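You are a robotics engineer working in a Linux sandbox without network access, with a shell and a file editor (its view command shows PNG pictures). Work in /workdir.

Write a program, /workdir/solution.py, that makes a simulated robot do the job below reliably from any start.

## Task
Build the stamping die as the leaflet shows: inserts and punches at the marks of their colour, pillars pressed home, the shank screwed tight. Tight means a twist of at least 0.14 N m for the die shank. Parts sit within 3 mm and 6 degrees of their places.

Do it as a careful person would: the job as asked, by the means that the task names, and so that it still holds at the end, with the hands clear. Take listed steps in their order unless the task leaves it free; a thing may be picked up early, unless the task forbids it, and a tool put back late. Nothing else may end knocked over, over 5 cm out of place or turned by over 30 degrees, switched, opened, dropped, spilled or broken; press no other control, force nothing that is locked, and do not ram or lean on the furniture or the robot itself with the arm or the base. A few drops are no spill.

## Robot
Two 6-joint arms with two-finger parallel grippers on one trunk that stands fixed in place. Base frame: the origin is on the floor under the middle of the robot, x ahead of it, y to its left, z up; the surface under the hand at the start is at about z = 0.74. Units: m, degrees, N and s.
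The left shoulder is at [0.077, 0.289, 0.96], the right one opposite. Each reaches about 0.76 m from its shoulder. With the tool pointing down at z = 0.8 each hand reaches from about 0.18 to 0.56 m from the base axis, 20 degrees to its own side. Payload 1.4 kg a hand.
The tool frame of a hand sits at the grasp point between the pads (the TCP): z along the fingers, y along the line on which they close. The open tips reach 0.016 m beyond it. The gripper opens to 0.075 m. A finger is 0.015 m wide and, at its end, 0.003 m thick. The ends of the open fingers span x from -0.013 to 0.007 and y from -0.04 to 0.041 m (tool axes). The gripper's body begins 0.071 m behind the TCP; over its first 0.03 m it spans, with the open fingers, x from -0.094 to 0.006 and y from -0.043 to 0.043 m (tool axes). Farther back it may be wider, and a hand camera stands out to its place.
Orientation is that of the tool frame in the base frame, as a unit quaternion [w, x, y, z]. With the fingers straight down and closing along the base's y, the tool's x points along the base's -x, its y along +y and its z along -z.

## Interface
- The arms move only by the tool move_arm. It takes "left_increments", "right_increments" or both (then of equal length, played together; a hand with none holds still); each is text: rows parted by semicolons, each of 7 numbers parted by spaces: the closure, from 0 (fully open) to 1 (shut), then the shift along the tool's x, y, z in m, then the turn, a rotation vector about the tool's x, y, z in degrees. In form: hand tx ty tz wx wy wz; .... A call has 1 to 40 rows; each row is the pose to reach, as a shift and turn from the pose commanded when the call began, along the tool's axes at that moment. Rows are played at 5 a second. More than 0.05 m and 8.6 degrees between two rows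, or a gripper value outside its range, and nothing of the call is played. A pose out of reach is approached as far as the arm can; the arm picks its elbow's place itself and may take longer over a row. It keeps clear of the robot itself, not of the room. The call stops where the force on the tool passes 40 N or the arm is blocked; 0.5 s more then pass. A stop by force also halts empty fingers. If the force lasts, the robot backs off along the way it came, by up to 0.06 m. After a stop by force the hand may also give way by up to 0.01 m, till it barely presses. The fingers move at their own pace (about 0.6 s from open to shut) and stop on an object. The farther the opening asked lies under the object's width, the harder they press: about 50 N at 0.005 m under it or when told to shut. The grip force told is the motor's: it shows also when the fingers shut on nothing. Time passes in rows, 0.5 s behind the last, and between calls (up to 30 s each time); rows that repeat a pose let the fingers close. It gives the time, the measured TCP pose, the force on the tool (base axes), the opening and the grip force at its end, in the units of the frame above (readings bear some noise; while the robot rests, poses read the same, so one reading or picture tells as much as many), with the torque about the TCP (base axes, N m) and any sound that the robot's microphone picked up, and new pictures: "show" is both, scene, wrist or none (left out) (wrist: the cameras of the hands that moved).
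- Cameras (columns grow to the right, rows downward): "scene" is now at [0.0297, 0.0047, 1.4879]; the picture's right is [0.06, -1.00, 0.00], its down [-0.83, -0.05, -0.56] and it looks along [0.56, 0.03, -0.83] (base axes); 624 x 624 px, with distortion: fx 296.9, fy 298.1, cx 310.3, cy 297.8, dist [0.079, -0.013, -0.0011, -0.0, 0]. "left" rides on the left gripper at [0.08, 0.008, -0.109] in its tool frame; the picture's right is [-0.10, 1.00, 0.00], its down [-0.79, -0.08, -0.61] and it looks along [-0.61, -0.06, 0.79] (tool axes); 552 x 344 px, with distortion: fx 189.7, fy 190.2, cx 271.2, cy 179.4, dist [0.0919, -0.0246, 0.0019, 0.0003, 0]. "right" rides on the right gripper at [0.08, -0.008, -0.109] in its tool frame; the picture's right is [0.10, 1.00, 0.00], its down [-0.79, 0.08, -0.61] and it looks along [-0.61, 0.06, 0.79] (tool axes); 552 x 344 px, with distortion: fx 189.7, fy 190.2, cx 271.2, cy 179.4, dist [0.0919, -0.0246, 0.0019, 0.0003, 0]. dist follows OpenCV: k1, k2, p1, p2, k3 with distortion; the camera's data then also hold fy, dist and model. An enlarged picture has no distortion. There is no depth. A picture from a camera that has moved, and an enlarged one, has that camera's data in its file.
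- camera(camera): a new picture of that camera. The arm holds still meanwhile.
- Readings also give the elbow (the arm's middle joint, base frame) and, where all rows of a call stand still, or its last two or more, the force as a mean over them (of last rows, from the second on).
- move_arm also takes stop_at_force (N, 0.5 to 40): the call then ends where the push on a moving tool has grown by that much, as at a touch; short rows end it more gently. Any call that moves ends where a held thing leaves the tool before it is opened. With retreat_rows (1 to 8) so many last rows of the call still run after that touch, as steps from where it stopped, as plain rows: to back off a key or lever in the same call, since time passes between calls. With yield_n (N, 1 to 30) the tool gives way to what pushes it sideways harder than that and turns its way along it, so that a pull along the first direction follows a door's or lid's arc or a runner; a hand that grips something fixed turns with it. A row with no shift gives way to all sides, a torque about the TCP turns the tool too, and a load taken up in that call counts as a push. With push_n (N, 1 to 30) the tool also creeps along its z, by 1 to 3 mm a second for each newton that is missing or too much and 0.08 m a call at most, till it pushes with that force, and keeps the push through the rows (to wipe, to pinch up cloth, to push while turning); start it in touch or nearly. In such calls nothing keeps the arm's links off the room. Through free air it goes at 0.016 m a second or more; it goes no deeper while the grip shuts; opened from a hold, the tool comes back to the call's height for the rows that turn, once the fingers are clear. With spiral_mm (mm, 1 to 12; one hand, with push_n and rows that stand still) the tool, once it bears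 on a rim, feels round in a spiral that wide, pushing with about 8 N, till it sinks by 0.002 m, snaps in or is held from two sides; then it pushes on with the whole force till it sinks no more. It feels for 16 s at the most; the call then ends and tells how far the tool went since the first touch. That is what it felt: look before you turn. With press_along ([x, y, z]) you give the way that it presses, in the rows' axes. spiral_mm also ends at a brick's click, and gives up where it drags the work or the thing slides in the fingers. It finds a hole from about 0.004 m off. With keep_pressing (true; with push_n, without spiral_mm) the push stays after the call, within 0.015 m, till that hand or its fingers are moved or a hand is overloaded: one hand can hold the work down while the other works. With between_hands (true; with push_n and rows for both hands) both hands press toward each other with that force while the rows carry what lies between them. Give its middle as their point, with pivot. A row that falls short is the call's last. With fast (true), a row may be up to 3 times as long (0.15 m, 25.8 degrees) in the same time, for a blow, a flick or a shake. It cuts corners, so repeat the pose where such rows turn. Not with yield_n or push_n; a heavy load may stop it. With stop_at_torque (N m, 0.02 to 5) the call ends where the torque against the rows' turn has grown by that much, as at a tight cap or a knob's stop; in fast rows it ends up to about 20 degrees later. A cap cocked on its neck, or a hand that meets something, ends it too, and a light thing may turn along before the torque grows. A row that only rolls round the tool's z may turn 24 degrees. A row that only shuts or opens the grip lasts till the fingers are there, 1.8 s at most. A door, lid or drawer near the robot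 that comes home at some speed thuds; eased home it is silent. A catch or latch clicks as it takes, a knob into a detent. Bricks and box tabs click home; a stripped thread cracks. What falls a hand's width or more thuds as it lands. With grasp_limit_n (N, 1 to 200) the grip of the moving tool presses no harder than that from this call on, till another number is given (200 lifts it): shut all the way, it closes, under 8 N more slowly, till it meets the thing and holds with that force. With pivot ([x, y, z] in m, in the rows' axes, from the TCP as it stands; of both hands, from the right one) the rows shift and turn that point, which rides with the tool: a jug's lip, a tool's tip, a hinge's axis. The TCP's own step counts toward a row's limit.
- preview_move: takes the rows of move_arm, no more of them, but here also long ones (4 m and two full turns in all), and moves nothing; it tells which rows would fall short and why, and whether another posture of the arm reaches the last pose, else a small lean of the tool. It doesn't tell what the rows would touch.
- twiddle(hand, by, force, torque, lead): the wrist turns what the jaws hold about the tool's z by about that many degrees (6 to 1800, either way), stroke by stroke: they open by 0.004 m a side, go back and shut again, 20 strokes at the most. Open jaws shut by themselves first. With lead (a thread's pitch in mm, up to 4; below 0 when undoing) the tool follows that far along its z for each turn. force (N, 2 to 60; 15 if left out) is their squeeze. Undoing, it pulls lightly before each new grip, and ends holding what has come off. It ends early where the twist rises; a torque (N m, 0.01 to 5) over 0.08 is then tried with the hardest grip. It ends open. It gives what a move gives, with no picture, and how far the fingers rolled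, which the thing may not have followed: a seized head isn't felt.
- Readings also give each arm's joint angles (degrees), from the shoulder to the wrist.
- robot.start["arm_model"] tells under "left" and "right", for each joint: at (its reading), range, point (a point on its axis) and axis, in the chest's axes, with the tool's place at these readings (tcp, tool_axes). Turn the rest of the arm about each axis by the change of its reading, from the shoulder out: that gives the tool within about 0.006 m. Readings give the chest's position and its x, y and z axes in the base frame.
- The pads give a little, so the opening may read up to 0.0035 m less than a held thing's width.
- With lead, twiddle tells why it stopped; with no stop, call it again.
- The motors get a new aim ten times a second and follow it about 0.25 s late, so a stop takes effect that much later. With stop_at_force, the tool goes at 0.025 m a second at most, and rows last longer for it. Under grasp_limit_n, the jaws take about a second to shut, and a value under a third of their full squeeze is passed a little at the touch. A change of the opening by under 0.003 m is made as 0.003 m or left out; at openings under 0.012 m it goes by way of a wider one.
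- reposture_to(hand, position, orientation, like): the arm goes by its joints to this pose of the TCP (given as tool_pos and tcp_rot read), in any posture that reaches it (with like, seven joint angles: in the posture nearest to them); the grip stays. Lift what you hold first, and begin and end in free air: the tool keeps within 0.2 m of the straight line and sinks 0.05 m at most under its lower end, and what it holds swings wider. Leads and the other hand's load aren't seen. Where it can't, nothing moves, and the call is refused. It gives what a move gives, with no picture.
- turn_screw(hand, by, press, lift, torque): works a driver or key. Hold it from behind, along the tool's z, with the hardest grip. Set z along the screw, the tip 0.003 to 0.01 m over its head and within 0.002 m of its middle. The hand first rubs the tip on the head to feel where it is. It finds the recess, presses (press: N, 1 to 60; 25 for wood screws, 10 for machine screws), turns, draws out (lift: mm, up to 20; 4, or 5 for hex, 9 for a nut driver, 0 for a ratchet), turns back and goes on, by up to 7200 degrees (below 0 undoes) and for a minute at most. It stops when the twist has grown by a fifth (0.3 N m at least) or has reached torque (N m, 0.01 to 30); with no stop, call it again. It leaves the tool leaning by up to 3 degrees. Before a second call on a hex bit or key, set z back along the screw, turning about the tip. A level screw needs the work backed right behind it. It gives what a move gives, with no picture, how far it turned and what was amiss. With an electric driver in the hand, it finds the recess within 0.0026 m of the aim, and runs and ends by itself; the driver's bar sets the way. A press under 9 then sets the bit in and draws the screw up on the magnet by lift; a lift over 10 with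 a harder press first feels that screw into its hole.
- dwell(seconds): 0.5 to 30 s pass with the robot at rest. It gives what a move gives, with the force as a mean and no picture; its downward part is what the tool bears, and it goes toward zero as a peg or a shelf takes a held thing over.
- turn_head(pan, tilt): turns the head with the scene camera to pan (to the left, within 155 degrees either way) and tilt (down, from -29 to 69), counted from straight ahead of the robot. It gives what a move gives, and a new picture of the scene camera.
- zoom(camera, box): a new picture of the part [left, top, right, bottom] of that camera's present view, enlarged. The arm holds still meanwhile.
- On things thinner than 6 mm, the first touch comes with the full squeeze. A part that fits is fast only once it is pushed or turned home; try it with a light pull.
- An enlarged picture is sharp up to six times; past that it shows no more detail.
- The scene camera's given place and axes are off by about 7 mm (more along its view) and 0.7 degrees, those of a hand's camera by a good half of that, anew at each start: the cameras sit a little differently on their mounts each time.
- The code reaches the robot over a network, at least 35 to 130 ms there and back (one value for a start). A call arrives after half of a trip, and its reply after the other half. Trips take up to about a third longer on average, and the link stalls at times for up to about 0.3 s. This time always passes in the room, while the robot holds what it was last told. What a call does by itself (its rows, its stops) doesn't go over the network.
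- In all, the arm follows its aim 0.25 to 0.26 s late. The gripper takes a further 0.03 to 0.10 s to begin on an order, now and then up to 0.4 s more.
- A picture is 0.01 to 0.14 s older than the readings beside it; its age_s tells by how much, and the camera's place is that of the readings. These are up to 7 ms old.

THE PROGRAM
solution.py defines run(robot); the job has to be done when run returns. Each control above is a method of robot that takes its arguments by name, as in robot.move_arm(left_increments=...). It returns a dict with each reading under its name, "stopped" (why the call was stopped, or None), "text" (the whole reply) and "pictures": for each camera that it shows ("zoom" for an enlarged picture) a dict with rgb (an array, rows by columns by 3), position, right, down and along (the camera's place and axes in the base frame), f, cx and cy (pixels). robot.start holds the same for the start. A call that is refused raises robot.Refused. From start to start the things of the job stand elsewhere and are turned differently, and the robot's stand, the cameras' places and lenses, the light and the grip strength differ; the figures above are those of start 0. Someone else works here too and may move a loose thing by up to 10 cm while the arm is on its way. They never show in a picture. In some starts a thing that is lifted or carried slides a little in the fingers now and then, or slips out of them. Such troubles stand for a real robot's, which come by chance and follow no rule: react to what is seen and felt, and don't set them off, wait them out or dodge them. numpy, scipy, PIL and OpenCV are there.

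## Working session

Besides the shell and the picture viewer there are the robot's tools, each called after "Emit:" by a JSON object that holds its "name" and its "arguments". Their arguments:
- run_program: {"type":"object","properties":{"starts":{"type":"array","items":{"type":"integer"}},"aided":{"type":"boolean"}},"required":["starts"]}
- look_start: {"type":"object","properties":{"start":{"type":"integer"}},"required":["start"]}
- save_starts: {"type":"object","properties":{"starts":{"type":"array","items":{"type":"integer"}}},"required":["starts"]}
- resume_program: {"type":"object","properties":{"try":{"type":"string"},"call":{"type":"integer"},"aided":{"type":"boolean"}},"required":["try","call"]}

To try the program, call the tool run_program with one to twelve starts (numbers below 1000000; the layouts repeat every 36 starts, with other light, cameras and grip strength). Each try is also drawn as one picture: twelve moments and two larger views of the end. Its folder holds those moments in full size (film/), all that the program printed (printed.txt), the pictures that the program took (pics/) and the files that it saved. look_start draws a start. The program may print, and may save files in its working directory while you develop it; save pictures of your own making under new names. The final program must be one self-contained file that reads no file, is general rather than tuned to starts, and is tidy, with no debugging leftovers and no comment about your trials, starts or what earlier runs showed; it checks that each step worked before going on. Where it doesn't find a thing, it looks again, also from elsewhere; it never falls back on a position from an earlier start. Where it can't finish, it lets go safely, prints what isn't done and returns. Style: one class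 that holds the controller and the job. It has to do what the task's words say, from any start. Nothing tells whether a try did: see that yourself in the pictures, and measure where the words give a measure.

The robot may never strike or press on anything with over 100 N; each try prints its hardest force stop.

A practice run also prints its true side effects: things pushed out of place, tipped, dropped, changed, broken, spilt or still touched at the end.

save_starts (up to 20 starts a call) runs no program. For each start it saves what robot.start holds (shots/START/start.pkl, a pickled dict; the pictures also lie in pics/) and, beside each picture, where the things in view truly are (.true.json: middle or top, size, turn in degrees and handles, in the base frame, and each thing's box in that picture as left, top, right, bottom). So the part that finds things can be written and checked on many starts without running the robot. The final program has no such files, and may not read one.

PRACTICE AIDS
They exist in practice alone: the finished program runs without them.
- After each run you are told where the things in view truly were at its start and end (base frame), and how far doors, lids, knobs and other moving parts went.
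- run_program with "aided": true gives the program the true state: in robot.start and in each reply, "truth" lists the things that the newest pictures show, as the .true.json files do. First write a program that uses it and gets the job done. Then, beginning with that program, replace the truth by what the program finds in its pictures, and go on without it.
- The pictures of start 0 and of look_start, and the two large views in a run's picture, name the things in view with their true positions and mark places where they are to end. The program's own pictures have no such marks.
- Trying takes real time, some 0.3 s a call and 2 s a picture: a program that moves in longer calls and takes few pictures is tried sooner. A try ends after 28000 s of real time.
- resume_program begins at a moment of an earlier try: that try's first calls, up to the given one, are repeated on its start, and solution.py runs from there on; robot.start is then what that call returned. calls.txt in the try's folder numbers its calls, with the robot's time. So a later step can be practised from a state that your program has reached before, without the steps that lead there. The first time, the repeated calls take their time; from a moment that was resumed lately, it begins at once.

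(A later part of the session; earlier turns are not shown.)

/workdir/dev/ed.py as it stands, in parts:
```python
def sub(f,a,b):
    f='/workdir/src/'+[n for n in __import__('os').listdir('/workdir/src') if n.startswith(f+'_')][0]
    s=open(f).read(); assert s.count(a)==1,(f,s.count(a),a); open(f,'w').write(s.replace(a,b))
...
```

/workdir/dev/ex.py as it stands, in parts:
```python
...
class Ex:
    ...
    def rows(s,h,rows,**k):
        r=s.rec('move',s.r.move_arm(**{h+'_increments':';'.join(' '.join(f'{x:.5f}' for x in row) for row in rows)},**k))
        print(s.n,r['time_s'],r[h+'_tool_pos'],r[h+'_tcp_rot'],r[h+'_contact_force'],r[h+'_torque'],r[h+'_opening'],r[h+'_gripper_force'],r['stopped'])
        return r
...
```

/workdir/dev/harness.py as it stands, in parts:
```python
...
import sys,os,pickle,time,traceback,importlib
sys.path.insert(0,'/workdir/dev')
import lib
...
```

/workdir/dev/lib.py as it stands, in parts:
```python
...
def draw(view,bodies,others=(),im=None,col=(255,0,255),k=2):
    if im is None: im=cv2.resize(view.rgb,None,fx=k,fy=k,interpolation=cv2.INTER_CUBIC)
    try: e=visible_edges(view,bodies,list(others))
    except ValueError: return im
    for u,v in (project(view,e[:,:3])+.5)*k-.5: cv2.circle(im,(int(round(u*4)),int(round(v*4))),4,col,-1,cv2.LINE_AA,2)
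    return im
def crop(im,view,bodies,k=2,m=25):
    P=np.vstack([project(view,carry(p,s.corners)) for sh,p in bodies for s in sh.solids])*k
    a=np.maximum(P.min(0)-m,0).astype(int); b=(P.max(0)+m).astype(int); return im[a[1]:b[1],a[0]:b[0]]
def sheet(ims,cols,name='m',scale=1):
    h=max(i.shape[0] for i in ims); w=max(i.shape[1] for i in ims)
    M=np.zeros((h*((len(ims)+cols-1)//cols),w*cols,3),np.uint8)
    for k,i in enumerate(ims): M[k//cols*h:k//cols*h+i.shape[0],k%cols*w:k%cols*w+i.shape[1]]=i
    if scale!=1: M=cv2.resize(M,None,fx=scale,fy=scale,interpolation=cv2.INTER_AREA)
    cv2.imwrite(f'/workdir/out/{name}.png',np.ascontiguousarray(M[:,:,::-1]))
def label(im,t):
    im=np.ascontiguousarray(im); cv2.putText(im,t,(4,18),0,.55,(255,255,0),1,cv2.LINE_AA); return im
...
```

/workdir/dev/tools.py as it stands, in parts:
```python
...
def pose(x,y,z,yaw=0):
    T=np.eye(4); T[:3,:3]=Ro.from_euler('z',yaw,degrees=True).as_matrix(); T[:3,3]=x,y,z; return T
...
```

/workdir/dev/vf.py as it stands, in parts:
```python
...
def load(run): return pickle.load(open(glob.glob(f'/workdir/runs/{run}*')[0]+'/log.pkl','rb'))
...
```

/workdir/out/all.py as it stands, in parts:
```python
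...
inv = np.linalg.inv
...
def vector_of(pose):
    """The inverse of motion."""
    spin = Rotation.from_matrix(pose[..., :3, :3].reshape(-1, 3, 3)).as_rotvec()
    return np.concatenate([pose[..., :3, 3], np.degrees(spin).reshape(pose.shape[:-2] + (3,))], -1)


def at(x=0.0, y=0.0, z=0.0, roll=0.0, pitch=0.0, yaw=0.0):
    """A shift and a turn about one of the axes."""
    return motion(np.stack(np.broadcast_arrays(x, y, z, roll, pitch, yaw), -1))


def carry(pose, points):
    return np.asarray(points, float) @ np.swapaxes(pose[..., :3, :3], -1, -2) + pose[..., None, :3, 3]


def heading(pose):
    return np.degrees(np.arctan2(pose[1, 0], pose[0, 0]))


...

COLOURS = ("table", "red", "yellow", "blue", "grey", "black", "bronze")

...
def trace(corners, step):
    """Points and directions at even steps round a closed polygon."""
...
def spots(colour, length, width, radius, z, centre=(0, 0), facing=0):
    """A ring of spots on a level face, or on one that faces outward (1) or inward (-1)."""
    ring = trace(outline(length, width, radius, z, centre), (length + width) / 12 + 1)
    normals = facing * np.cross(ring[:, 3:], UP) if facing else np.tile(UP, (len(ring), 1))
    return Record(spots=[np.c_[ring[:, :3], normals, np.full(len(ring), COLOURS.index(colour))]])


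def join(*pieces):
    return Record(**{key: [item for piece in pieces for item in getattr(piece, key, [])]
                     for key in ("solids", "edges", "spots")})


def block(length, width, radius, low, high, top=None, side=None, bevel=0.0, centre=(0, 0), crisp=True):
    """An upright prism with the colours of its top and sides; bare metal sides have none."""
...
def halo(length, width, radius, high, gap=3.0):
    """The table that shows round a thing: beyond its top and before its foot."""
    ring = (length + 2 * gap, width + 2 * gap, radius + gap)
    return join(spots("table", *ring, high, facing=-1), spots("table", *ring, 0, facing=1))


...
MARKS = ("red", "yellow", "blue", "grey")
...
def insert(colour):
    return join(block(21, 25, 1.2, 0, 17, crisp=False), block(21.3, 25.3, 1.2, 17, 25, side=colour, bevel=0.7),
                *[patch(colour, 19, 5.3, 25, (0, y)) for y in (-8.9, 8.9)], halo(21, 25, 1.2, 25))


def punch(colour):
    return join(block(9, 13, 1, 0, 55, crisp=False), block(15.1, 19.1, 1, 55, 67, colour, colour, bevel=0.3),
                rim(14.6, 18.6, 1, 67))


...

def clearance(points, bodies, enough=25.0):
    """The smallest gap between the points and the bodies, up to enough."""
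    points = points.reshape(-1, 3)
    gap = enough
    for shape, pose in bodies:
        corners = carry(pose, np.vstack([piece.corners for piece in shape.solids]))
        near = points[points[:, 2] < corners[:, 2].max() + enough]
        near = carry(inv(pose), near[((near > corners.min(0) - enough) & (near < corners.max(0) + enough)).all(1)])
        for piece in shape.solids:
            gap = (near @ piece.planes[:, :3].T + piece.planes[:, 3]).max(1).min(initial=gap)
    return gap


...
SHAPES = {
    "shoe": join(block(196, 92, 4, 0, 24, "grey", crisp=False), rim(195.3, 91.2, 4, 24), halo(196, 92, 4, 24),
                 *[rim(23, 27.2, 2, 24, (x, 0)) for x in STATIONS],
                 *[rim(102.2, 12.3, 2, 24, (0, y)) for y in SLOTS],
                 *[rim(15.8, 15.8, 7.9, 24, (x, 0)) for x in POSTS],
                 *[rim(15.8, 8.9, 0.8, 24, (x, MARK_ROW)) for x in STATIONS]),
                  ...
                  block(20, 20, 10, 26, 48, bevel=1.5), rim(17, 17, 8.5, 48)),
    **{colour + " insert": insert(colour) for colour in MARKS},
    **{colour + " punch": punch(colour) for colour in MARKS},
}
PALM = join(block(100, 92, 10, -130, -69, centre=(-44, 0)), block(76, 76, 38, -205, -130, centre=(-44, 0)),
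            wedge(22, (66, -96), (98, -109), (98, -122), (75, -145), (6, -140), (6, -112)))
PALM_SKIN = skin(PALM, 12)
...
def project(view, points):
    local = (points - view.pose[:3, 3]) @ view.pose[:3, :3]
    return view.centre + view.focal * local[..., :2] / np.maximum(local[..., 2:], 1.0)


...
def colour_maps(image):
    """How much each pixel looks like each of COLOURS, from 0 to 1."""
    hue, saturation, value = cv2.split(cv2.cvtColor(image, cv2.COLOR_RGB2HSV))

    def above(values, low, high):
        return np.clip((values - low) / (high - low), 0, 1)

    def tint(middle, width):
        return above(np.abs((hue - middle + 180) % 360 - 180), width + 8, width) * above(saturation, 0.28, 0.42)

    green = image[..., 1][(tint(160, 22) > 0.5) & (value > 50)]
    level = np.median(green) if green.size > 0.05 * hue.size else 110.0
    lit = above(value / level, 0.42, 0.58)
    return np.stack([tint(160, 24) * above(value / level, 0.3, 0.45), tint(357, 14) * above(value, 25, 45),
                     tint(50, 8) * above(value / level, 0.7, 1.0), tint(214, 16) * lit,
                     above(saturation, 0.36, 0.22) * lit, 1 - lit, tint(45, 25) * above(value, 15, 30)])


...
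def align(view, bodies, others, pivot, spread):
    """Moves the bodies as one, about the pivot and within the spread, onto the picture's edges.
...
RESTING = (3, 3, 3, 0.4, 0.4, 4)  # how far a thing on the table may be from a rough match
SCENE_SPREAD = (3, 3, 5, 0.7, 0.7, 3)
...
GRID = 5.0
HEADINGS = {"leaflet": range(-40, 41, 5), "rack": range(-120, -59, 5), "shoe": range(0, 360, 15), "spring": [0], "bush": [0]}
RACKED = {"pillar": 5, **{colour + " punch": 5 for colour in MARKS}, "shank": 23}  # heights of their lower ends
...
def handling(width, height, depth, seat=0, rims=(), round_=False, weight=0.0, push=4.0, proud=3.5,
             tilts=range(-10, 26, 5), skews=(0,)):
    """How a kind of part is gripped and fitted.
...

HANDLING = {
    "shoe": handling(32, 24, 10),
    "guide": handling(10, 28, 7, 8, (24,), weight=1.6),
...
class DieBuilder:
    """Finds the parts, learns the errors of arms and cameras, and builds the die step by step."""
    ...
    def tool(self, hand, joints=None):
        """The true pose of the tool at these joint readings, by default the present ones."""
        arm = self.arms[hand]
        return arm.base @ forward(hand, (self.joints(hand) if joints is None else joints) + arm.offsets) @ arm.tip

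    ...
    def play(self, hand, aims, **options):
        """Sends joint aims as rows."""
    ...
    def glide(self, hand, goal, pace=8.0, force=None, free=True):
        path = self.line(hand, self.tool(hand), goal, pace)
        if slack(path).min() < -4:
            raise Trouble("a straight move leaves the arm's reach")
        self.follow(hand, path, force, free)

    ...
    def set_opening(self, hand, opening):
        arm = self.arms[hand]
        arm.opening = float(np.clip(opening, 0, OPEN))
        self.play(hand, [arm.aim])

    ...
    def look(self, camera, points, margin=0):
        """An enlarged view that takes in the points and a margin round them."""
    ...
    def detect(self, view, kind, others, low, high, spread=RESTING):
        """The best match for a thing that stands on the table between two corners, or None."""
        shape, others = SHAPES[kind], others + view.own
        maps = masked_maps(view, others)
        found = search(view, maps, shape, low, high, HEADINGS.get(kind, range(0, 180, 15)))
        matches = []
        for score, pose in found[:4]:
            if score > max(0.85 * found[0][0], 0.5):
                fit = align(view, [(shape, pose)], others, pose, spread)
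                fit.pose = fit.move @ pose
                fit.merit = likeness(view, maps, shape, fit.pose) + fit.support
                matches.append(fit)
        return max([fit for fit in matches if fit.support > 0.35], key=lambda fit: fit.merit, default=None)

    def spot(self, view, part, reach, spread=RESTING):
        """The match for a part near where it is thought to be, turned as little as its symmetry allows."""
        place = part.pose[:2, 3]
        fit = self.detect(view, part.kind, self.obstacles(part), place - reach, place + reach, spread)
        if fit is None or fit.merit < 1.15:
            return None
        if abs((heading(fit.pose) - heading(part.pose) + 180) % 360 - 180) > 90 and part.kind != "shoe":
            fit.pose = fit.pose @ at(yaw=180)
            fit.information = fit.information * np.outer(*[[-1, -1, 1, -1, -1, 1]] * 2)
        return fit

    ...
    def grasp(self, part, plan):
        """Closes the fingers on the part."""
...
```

View /workdir/out/m.png

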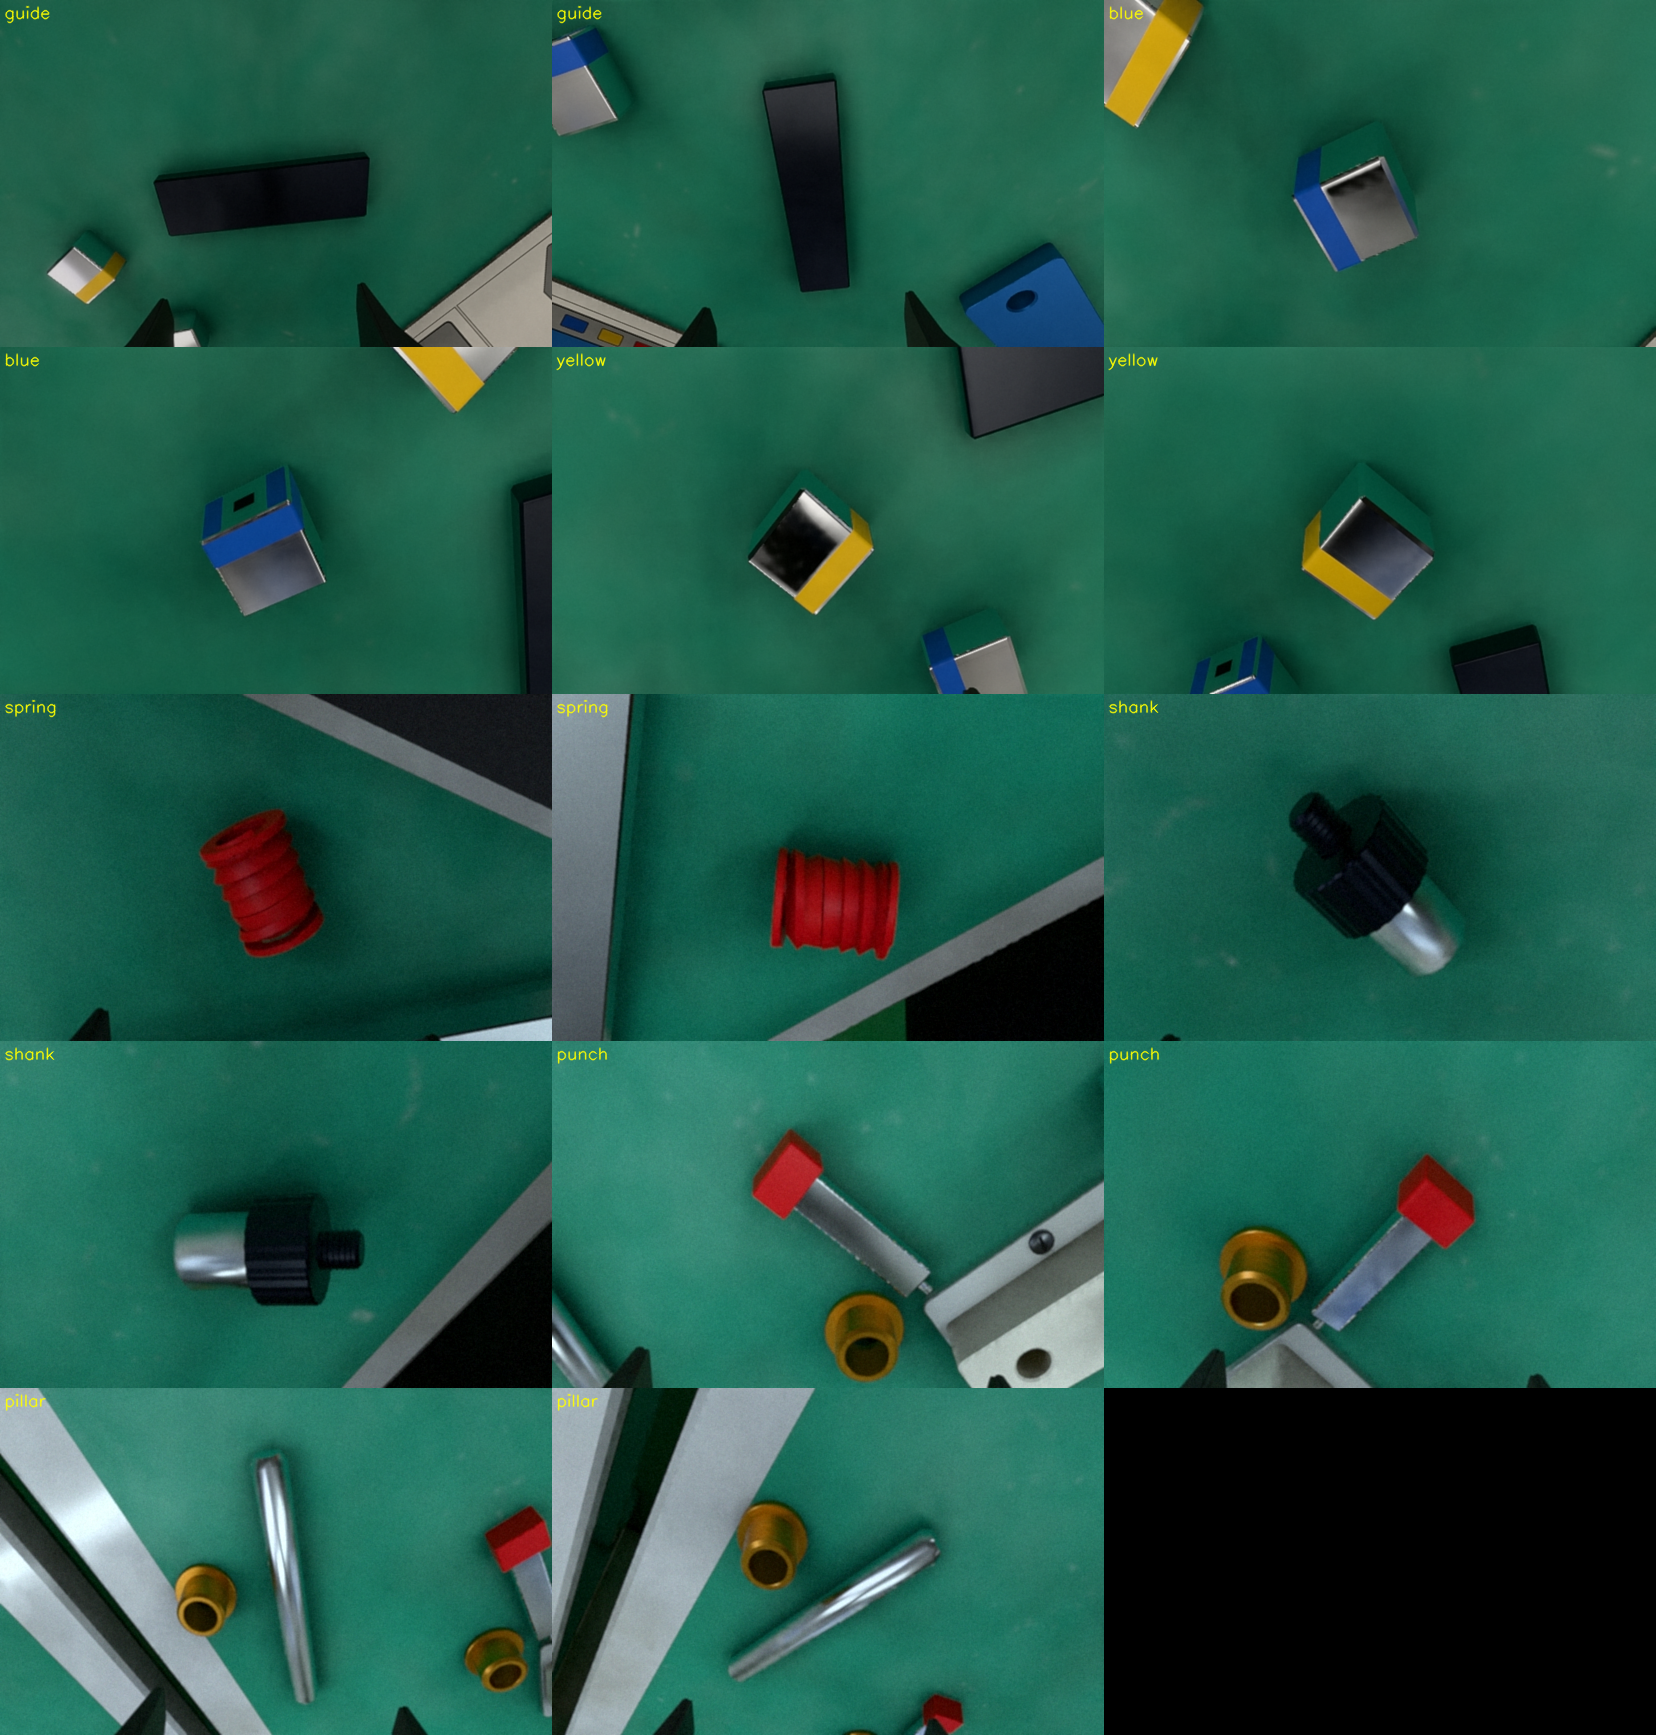

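```bash
cd /workdir; rm -rf out/src_ctx8; cp -r src out/src_ctx8; cat dev/ed.py; cat > /tmp/e.py <<'E'
import sys; sys.path.insert(0,'/workdir/dev')
from ed import *
sub('b','COLOURS = ("table", "red", "yellow", "blue", "grey", "black", "bronze")','COLOURS = ("table", "red", "yellow", "blue", "grey", "black", "bronze", "any")')
sub('c','''    return np.stack([tint(160, 24) * above(value / level, 0.3, 0.45), tint(357, 14) * above(value, 25, 45),
                     tint(50, 8) * above(value / level, 0.7, 1.0), tint(214, 16) * lit,
                     above(saturation, 0.36, 0.22) * lit, 1 - lit, tint(45, 25) * above(value, 15, 30)])''',
'''    table = tint(160, 24) * above(value / level, 0.3, 0.45)
    return np.stack([table, tint(357, 14) * above(value, 25, 45), tint(50, 8) * above(value / level, 0.7, 1.0),
                     tint(214, 16) * lit, above(saturation, 0.36, 0.22) * lit, 1 - lit,
                     tint(45, 25) * above(value, 15, 30), 1 - table])''')
sub('b','''def clearance(points''','''def moved(shape, pose):
    """The shape with all its points and directions taken to the pose."""
    def carried(rows):
        return np.c_[carry(pose, rows[:, :3]), rows[:, 3:6] @ pose[:3, :3].T, rows[:, 6:]]

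    return Record(edges=[carried(rows) for rows in shape.edges], spots=[carried(rows) for rows in shape.spots], solids=[
        Record(corners=carry(pose, piece.corners), planes=piece.planes @ inv(pose), crisp=piece.crisp) for piece in shape.solids])


def toppled(shape, turn, hold):
    """A shape of prisms that lies turned, with its origin under the point to hold; rest is its upright frame."""
    pieces = [Record(edges=shape.edges, spots=[rows for rows in shape.spots if rows[0, 6]])]
    for piece in shape.solids:
        _, foot, head = np.split(piece.corners, 3)
        ribs = list(np.stack([foot, head], 1)[1::3]) if len(foot) == 12 else []
        pieces.append(Record(solids=[Record(corners=piece.corners, planes=piece.planes, crisp=not ribs)],
                             edges=[trace(line, 2.0 if len(line) == 2 else 1.3) for line in [foot, head] + ribs]))
    corners = carry(turn, np.vstack([piece.corners for piece in shape.solids]))
    rest = at(*-carry(turn, [hold])[0, :2], -corners[:, 2].min()) @ turn
    pieces = [moved(join(*pieces), rest)]
    for piece in pieces[0].solids:
        low, high = piece.corners.min(0), piece.corners.max(0)
        pieces.append(spots("any", *(high - low)[:2] * [0.85, 0.3], 0, high[2] - 1, (low + high)[:2] / 2))
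    corners = np.vstack([piece.corners for piece in pieces[0].solids])
    low, high = corners.min(0), corners.max(0)
    pieces.append(moved(join(halo(*(high - low)[:2], 0, high[2])), at(*(low + high)[:2] / 2)))
    return Record(**vars(join(*pieces)), rest=rest)


def clearance(points''')
sub('b','''def punch(colour):
    return join(block(9, 13, 1, 0, 55, crisp=False)''','''def punch(colour):
    return join(block(9, 13, 1, 4, 55, crisp=False)''')
sub('b','''PALM = join(''','''# The ways a part may lie after a fall: the part, its turn, the point and width to hold it by, and what
# a quarter turn about the fingers' line, with the x axis going down, makes of it.
FALLS = {
    "guide on its side": ("guide", at(roll=90), (0, 0, 14), 28, "guide on end"),
    "guide on end": ("guide", at(yaw=180) @ at(pitch=90), (-36, 0, 14), 10, "guide"),
    "lying spring": ("spring", at(pitch=-90), (0, 0, 17), 26, "spring"),
    "lying bush": ("bush", at(pitch=-101), (0, 0, 15), 21, "bush"),
    "upturned bush": ("bush", at(pitch=180), (0, 0, 5), 28, "lying bush"),
    "lying pillar": ("pillar", at(pitch=-90), (0, 0, 100), 14, "pillar"),
    "lying shank": ("shank", at(pitch=-95), (0, 0, 40), 20, "shank"),
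}
for mark in MARKS:
    FALLS |= {
        f"{mark} insert on its face": (f"{mark} insert", at(pitch=-90), (0, 0, 14), 25, f"{mark} insert"),
        f"{mark} insert on its side": (f"{mark} insert", at(pitch=-90) @ at(yaw=90), (0, 0, 14), 21, f"{mark} insert"),
        f"upturned {mark} insert": (f"{mark} insert", at(pitch=180), (0, 0, 10), 25, f"{mark} insert on its face"),
        f"{mark} punch on its face": (f"{mark} punch", at(pitch=-86.5), (0, 0, 61), 19, f"{mark} punch"),
        f"{mark} punch on its side": (f"{mark} punch", at(pitch=-86.5) @ at(yaw=90), (0, 0, 61), 15, f"{mark} punch"),
    }
SHAPES |= {name: toppled(SHAPES[kind], turn, hold) for name, (kind, turn, hold, _, _) in FALLS.items()}
PALM = join(''')
sub('d','''"shoe": range(0, 360, 15), "spring": [0], "bush": [0]}''','''"shoe": range(0, 360, 15), "spring": [0], "bush": [0],
            **{name: range(0, 360, 15) for name in FALLS}}''')
E
python3 /tmp/e.py; cat > dev/fall.py <<'E'
import sys; sys.path.insert(0,'/workdir/dev')
from lib import *
v,out=pickle.load(open('/workdir/runs/036_start6/close.pkl','rb'))
b=DieBuilder.__new__(DieBuilder); vars(b).update(pickle.load(open('/workdir/runs/035_start6/state_207.pkl','rb')))
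K=dict(guide='guide',blue='blue insert',yellow='yellow insert',spring='spring',shank='shank',punch='red punch',pillar='pillar')
ims=[]
seen=set()
for n,p,w0 in out:
  for w in ([w0] if n in seen else [v,w0]):
    seen.add(n)
    w.colours=colour_maps(w.smooth)
    kind=K[n]; R=[]; t=time.time()
    for k in ([kind] if kind not in RACKED else [])+[k for k in FALLS if FALLS[k][0]==kind]:
        r=70 if kind=='pillar' else 40
        f=b.detect(w,k,[],p[:2]-r,p[:2]+r,SCENE_SPREAD if w is v else RESTING)
        if f: R.append((f.merit,k,f))
    R.sort(key=lambda r:-r[0])
    print(n,'pano' if w is v else 'hand',round(time.time()-t,1),[(k,round(m,2),round(f.support,2)) for m,k,f in R],R and (R[0][2].pose[:3,3].round(1),round(heading(R[0][2].pose))))
    if R:
        B=[(SHAPES[R[0][1]],R[0][2].pose)]; k=3 if w is v else 1
        ims.append(label(crop(draw(w,B,k=k),w,B,k,40),R[0][1]))
sheet(ims,6)
E
python3 dev/fall.py
```

```text
def sub(f,a,b):
    f='/workdir/src/'+[n for n in __import__('os').listdir('/workdir/src') if n.startswith(f+'_')][0]
    s=open(f).read(); assert s.count(a)==1,(f,s.count(a),a); open(f,'w').write(s.replace(a,b))
def cut(f,a,z,b):
    f='/workdir/src/'+[n for n in __import__('os').listdir('/workdir/src') if n.startswith(f+'_')][0]
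    s=open(f).read(); i=s.index(a); j=s.index(z,i) if z else len(s); open(f,'w').write(s[:i]+b+s[j:])
guide pano 1.0 [('guide on its side', np.float64(1.72), np.float64(0.78)), ('guide', np.float64(0.89), np.float64(0.36))] (array([524.7, 202.1, 736.9]), -146)
guide hand 0.9 [('guide on its side', np.float64(1.65), np.float64(0.67)), ('guide', np.float64(1.1), np.float64(0.39))] (array([522. , 199.3, 738.7]), -146)
guide hand 1.0 [('guide on its side', np.float64(1.78), np.float64(0.82)), ('guide on end', np.float64(1.38), np.float64(0.46)), ('guide', np.float64(1.1), np.float64(0.39))] (array([524.6, 202.3, 740.1]), -146)
blue pano 1.0 [('blue insert on its face', np.float64(1.62), np.float64(0.66)), ('blue insert on its side', np.float64(1.25), np.float64(0.49)), ('blue insert', np.float64(1.15), np.float64(0.42)), ('upturned blue insert', np.float64(1.04), np.float64(0.35))] (array([515.8, 100.7, 740. ]), 41)
blue hand 1.0 [('blue insert on its face', np.float64(1.61), np.float64(0.62)), ('blue insert on its side', np.float64(1.49), np.float64(0.54)), ('blue insert', np.float64(1.1), np.float64(0.51))] (array([515.1,  98.7, 740. ]), 41)
blue hand 1.1 [('blue insert on its face', np.float64(1.66), np.float64(0.68)), ('blue insert on its side', np.float64(1.18), np.float64(0.48)), ('blue insert', np.float64(1.07), np.float64(0.4))] (array([517.4, 100.6, 741.1]), 42)
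yellow pano 1.0 [('yellow insert on its face', np.float64(1.63), np.float64(0.68)), ('yellow insert on its side', np.float64(1.45), np.float64(0.54)), ('yellow insert', np.float64(0.9), np.float64(0.41)), ('upturned yellow insert', np.float64(0.77), np.float64(0.37))] (array([456.4, 125.1, 741.3]), 157)
yellow hand 1.0 [('yellow insert on its face', np.float64(1.6), np.float64(0.67)), ('yellow insert on its side', np.float64(1.35), np.float64(0.5)), ('yellow insert', np.float64(1.17), np.float64(0.57))] (array([457.1, 124.7, 737.4]), 156)
yellow hand 0.9 [('yellow insert on its face', np.float64(1.67), np.float64(0.69)), ('yellow insert on its side', np.float64(1.43), np.float64(0.47)), ('yellow insert', np.float64(0.94), np.float64(0.46))] (array([457.7, 125.1, 741.8]), 156)
spring pano 0.4 [('lying spring', np.float64(1.58), np.float64(0.66)), ('spring', np.float64(1.21), np.float64(0.41))] (array([215. , -12.3, 740.6]), 45)
spring hand 0.4 [('lying spring', np.float64(1.64), np.float64(0.69))] (array([214.7, -14.2, 739.5]), 45)
spring hand 0.4 [('lying spring', np.float64(1.61), np.float64(0.76))] (array([215.4, -12.3, 740.3]), -136)
shank pano 0.3 [('lying shank', np.float64(1.38), np.float64(0.4))] (array([ 244.2, -149.1,  740.8]), -137)
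shank hand 0.3 [] []
shank hand 0.3 [] []
punch pano 0.6 [('red punch on its face', np.float64(1.57), np.float64(0.71)), ('red punch on its side', np.float64(1.33), np.float64(0.47))] (array([ 406.8, -292.5,  738. ]), 13)
punch hand 0.6 [('red punch on its face', np.float64(1.42), np.float64(0.62)), ('red punch on its side', np.float64(1.33), np.float64(0.54))] (array([ 406.5, -294.2,  731.9]), 12)
punch hand 0.6 [('red punch on its face', np.float64(1.49), np.float64(0.57)), ('red punch on its side', np.float64(1.24), np.float64(0.38))] (array([ 406.6, -290.1,  738.2]), 13)
pillar pano 0.3 [('lying pillar', np.float64(1.35), np.float64(0.36))] (array([ 432.4, -397.2,  742.6]), 164)
pillar hand 0.3 [('lying pillar', np.float64(1.46), np.float64(0.47))] (array([ 434.2, -399.4,  738.7]), 165)
pillar hand 0.3 [('lying pillar', np.float64(1.51), np.float64(0.52))] (array([ 356.8, -374.2,  735.4]), -16)
```

View /workdir/out/m.png

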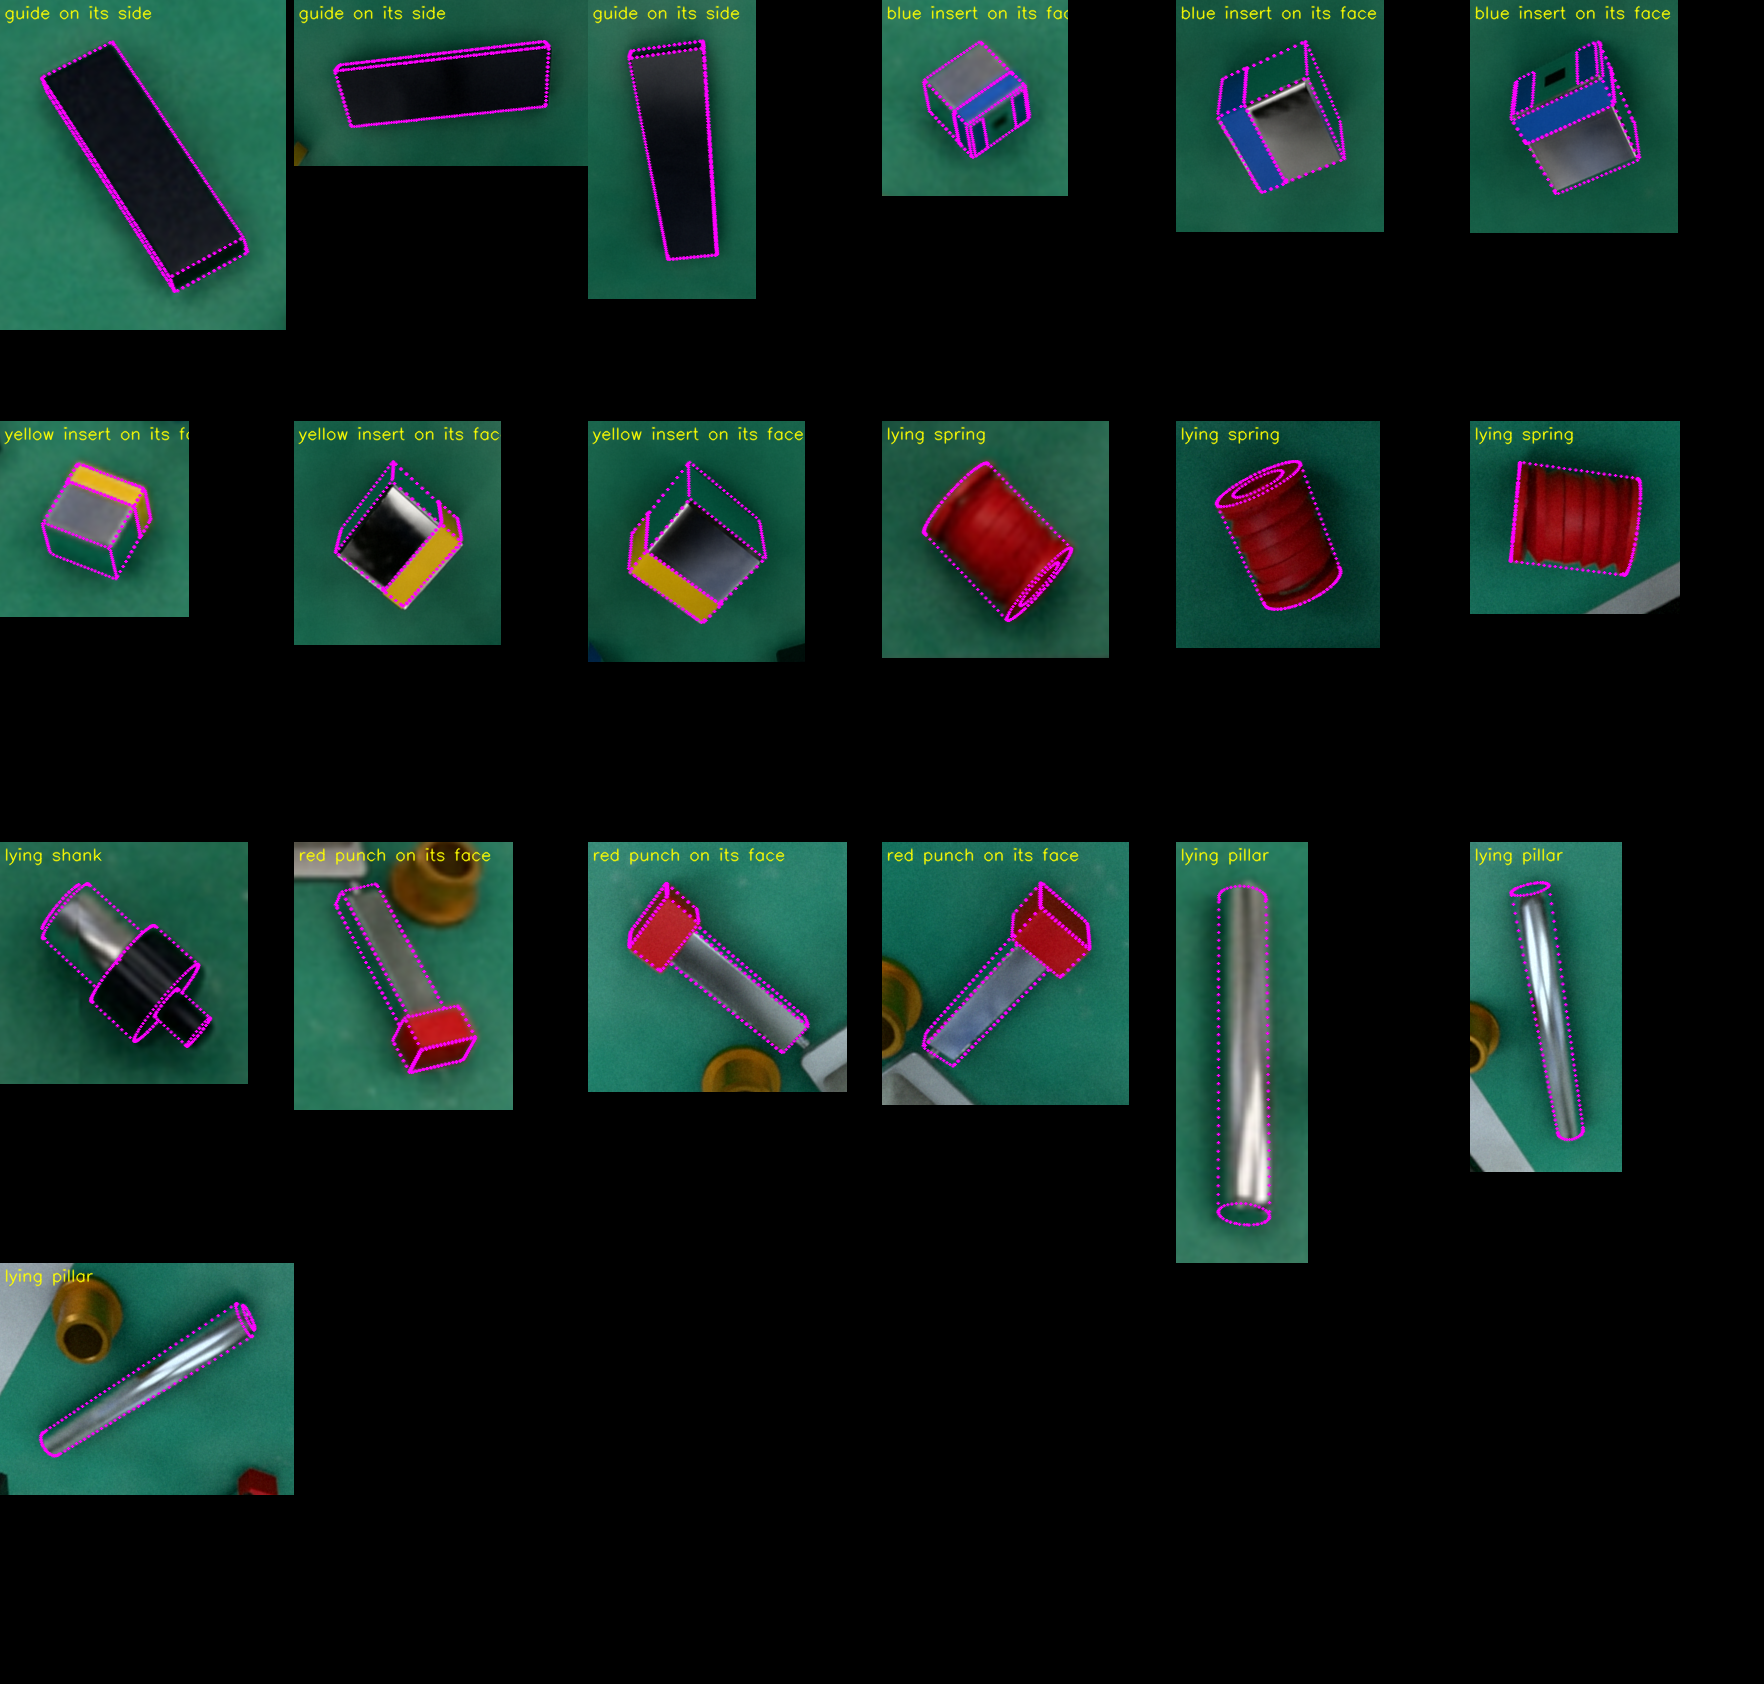

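```bash
cd /workdir; cat > /tmp/a.py <<'E'
import sys; sys.path.insert(0,'/workdir/dev')
from lib import *
v,out=pickle.load(open('/workdir/runs/036_start6/close.pkl','rb'))
ims=[]
for n,p,w in out:
    if n=='shank':
        for pitch in (-90,-99):
            sh=toppled(SHAPES['shank'],at(pitch=pitch),(0,0,40)); P=at(244.2,-149.1,740,yaw=-137)
            f=align(w,[(sh,P)],[],P,RESTING); B=[(sh,f.move@P)]
            ims.append(label(crop(draw(w,B,k=2),w,B,2,30),f'{pitch} {f.support:.2f}'))
for n,p,w in out:
    if n=='pillar':
        for e in ((450,-404),(341,-370)):
            u=project(w,np.array([*e,747.])).astype(int)
            c=w.rgb[max(u[1]-35,0):u[1]+35,max(u[0]-35,0):u[0]+35]
            ims.append(label(cv2.resize(c,None,fx=6,fy=6,interpolation=cv2.INTER_CUBIC),str(e)))
sheet(ims,4)
E
python3 /tmp/a.py; sed -i 's/h\*((len(ims)+cols-1)\/\/cols)/h*((len(ims)+cols-1)\/\/cols)/' dev/lib.py
```

```text
(no output)
```

View /workdir/out/m.png

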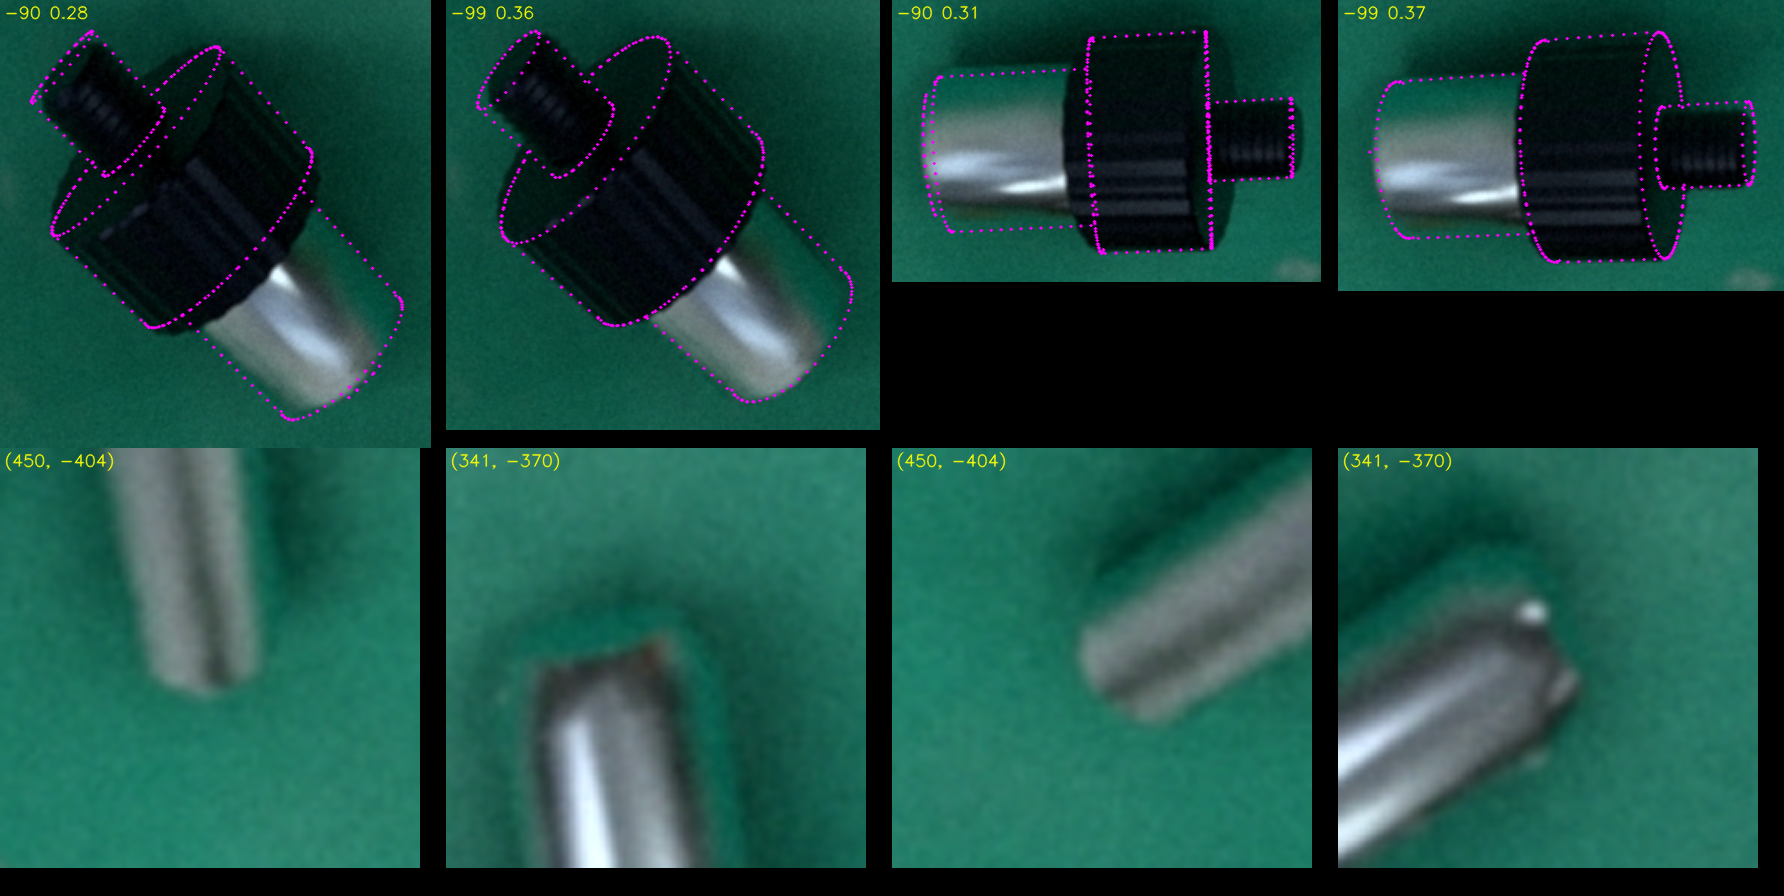

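```bash
cd /workdir; cat > /tmp/e.py <<'E'
import sys; sys.path.insert(0,'/workdir/dev')
from ed import *
sub('b','at(pitch=-95), (0, 0, 40), 20','at(pitch=-99), (0, 0, 40), 20')
sub('b','block(9, 13, 1, 4, 55','block(9, 13, 1, 6, 55')
sub('d','''HANDLING = {
    "shoe"''','''def fallen_handling(name):
    kind, _, hold, width, _ = FALLS[name]
    middle = carry(SHAPES[name].rest, [hold])[0, 2]
    reach = min(7, middle - 1.5)
    return handling(width, middle + reach, 2 * reach, weight=HANDLING[kind].weight)


HANDLING = {
    "shoe"''')
sub('d','''for colour in MARKS},
}

''','''for colour in MARKS},
}
HANDLING |= {name: fallen_handling(name) for name in FALLS}

''')
sub('e','if fit.support > 0.35], key','if fit.support > 0.28], key')
sub('e','''> 90 and part.kind != "shoe":''','''> 90 and part.kind != "shoe" and part.kind not in FALLS:''')
E
python3 /tmp/e.py; cat > dev/cfg.py <<'E'
STATE='035_start6/state_207.pkl'
def main(b):
    import pickle
    G.diag=False
    ims=[]
    for kind,var,pose,L in (('pillar','lying pillar',at(434,-399,TABLE,yaw=165),100),('shank','lying shank',at(244.2,-149.1,TABLE,yaw=-137),40),('red punch','red punch on its face',at(406.6,-292,TABLE,yaw=13),61)):
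        part=next(p for p in b.parts if p.kind==kind and hasattr(p,'dropped')); part.kind=var; part.pose=pose
    for p in b.parts:
        if hasattr(p,'dropped') and p.kind not in FALLS: p.pose=None
    for var,L in (('lying pillar',100),('lying shank',40),('red punch on its face',61)):
        part=next(p for p in b.parts if p.kind==var)
        plan=b.plan(part,None); hand=plan.hand; arm=b.arms[hand]
        say(var,hand,vector_of(plan.grip))
        b.grasp(part,plan)
        T=b.tool(hand); foot=part.pose[:3,0]
        b.glide(hand,at(z=L+15)@T,8)
        for F in (12,6,4,3,2,1):
            b.play(hand,[arm.aim]*5,grasp_limit_n=F)
            say(var,F,b.width(hand),b.reading[hand+'_gripper_force'],b.heard)
            v=b.look('scene',[b.tool(hand)[:3,3]-30*UP],L+20); ims.append(label(cv2.resize(v.rgb,(280,280)),f'{var} {F}'))
            fits=[]
            w=b.look(hand,[b.tool(hand)[:3,3]],L+10); ims.append(label(cv2.resize(w.rgb,(280,176)),f'{F}'))
        b.play(hand,[arm.aim]*2,grasp_limit_n=200)
        b.set_opening(hand,75); arm.held=None; part.pose=None
    sheet(ims,6)
E

```

```text
(no output)
```

Emit:
{"name": "resume_program", "arguments": {"try": "035_start6", "call": 207}}

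```text
start 6: the program ran to its end; ended at 577 s after 81 calls; force stops 0; side effects: none; picture: runs/037_start6/film.png
truly, at the start (base frame, m): die shoe middle [0.323, 0.212, 0.752], turned 124.0 degrees; strip guide middle [0.663, 0.499, 0.754], turned -124.0 degrees; die spring middle [0.225, 0.073, 0.756], turned 98.0 degrees; bronze bush middle [0.344, -0.06, 0.751], turned 9.0 degrees; strip guide middle [0.525, 0.143, 0.754], turned -78.0 degrees; die spring middle [0.3, -0.275, 0.756], turned -36.0 degrees; bronze bush middle [0.453, -0.352, 0.751], turned 92.0 degrees; pilot insert middle [0.304, -0.172, 0.752], turned 87.0 degrees; pilot punch middle [0.49, -0.182, 0.778], turned -90.0 degrees; slot insert middle [0.469, 0.117, 0.752], turned 146.0 degrees; slot punch middle [0.49, -0.099, 0.779], turned -90.0 degrees; form insert middle [0.366, -0.11, 0.752], turned -13.0 degrees; form punch middle [0.49, -0.224, 0.778], turned -90.0 degrees; parting insert middle [0.399, -0.013, 0.752], turned -139.0 degrees; parting punch middle [0.49, -0.14, 0.778], turned -90.0 degrees; stripper plate middle [0.249, 0.487, 0.745], turned -86.0 degrees
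truly, at the end (base frame, m): die shoe middle [0.3, 0.042, 0.752], turned 124.0 degrees; strip guide middle [0.663, 0.499, 0.754], turned -124.0 degrees; die spring middle [0.215, -0.016, 0.753], turned 134.0 degrees; bronze bush middle [0.46, -0.309, 0.751], turned -104.0 degrees; strip guide middle [0.523, 0.195, 0.745], turned 33.0 degrees; die spring middle [0.3, -0.275, 0.756], turned -36.0 degrees; bronze bush middle [0.372, -0.427, 0.751], turned -11.0 degrees; pilot insert middle [0.448, -0.198, 0.752], turned 3.0 degrees; pilot punch middle [0.429, -0.29, 0.746], turned -166.0 degrees; slot insert middle [0.455, 0.12, 0.75], turned 156.0 degrees; slot punch middle [0.49, -0.099, 0.779], turned -90.0 degrees; form insert middle [0.516, 0.095, 0.75], turned 41.0 degrees; form punch middle [0.49, -0.224, 0.778], turned -90.0 degrees; parting insert middle [0.401, -0.062, 0.752], turned -146.0 degrees; parting punch middle [0.49, -0.14, 0.778], turned -90.0 degrees; stripper plate middle [0.249, 0.487, 0.745], turned -86.0 degrees
[207 t495 f0] lying pillar right [   0.    -0.    16.5 -180.     0.     0. ]
[217 t514 f4] lying pillar 12 13.6 13.5 
[220 t516 f4] lying pillar 6 13.3 5.9 
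[223 t518 f4] lying pillar 4 13.3 5.5 
[226 t520 f4] lying pillar 3 13.3 5.7 
[229 t521 f4] lying pillar 2 13.3 5.5 
[232 t524 f4] lying pillar 1 13.6 5.4 
[236 t526 f4] lying shank right [   0.     -0.     19.39 -180.      0.      0.  ]
[243 t540 f8] lying shank 12 19.6 13.4 
[246 t542 f8] lying shank 6 19.8 6.2 
[249 t544 f8] lying shank 4 19.8 6.0 
[252 t546 f8] lying shank 3 19.8 6.4 
[255 t547 f8] lying shank 2 19.8 6.3 
[258 t550 f8] lying shank 1 19.8 4.8 
[262 t552 f8] red punch on its face right [ -0.    0.   16.5   0.  180.    0. ]
[269 t565 f12] red punch on its face 12 18.6 12.9 
[272 t567 f12] red punch on its face 6 18.9 6.1 
[275 t569 f12] red punch on its face 4 18.9 6.4 
[278 t570 f12] red punch on its face 3 18.9 5.6 
[281 t572 f12] red punch on its face 2 18.9 6.1 
[284 t575 f12] red punch on its face 1 18.9 5.6 
[288 t577 f12] real 45 cpu 3
```

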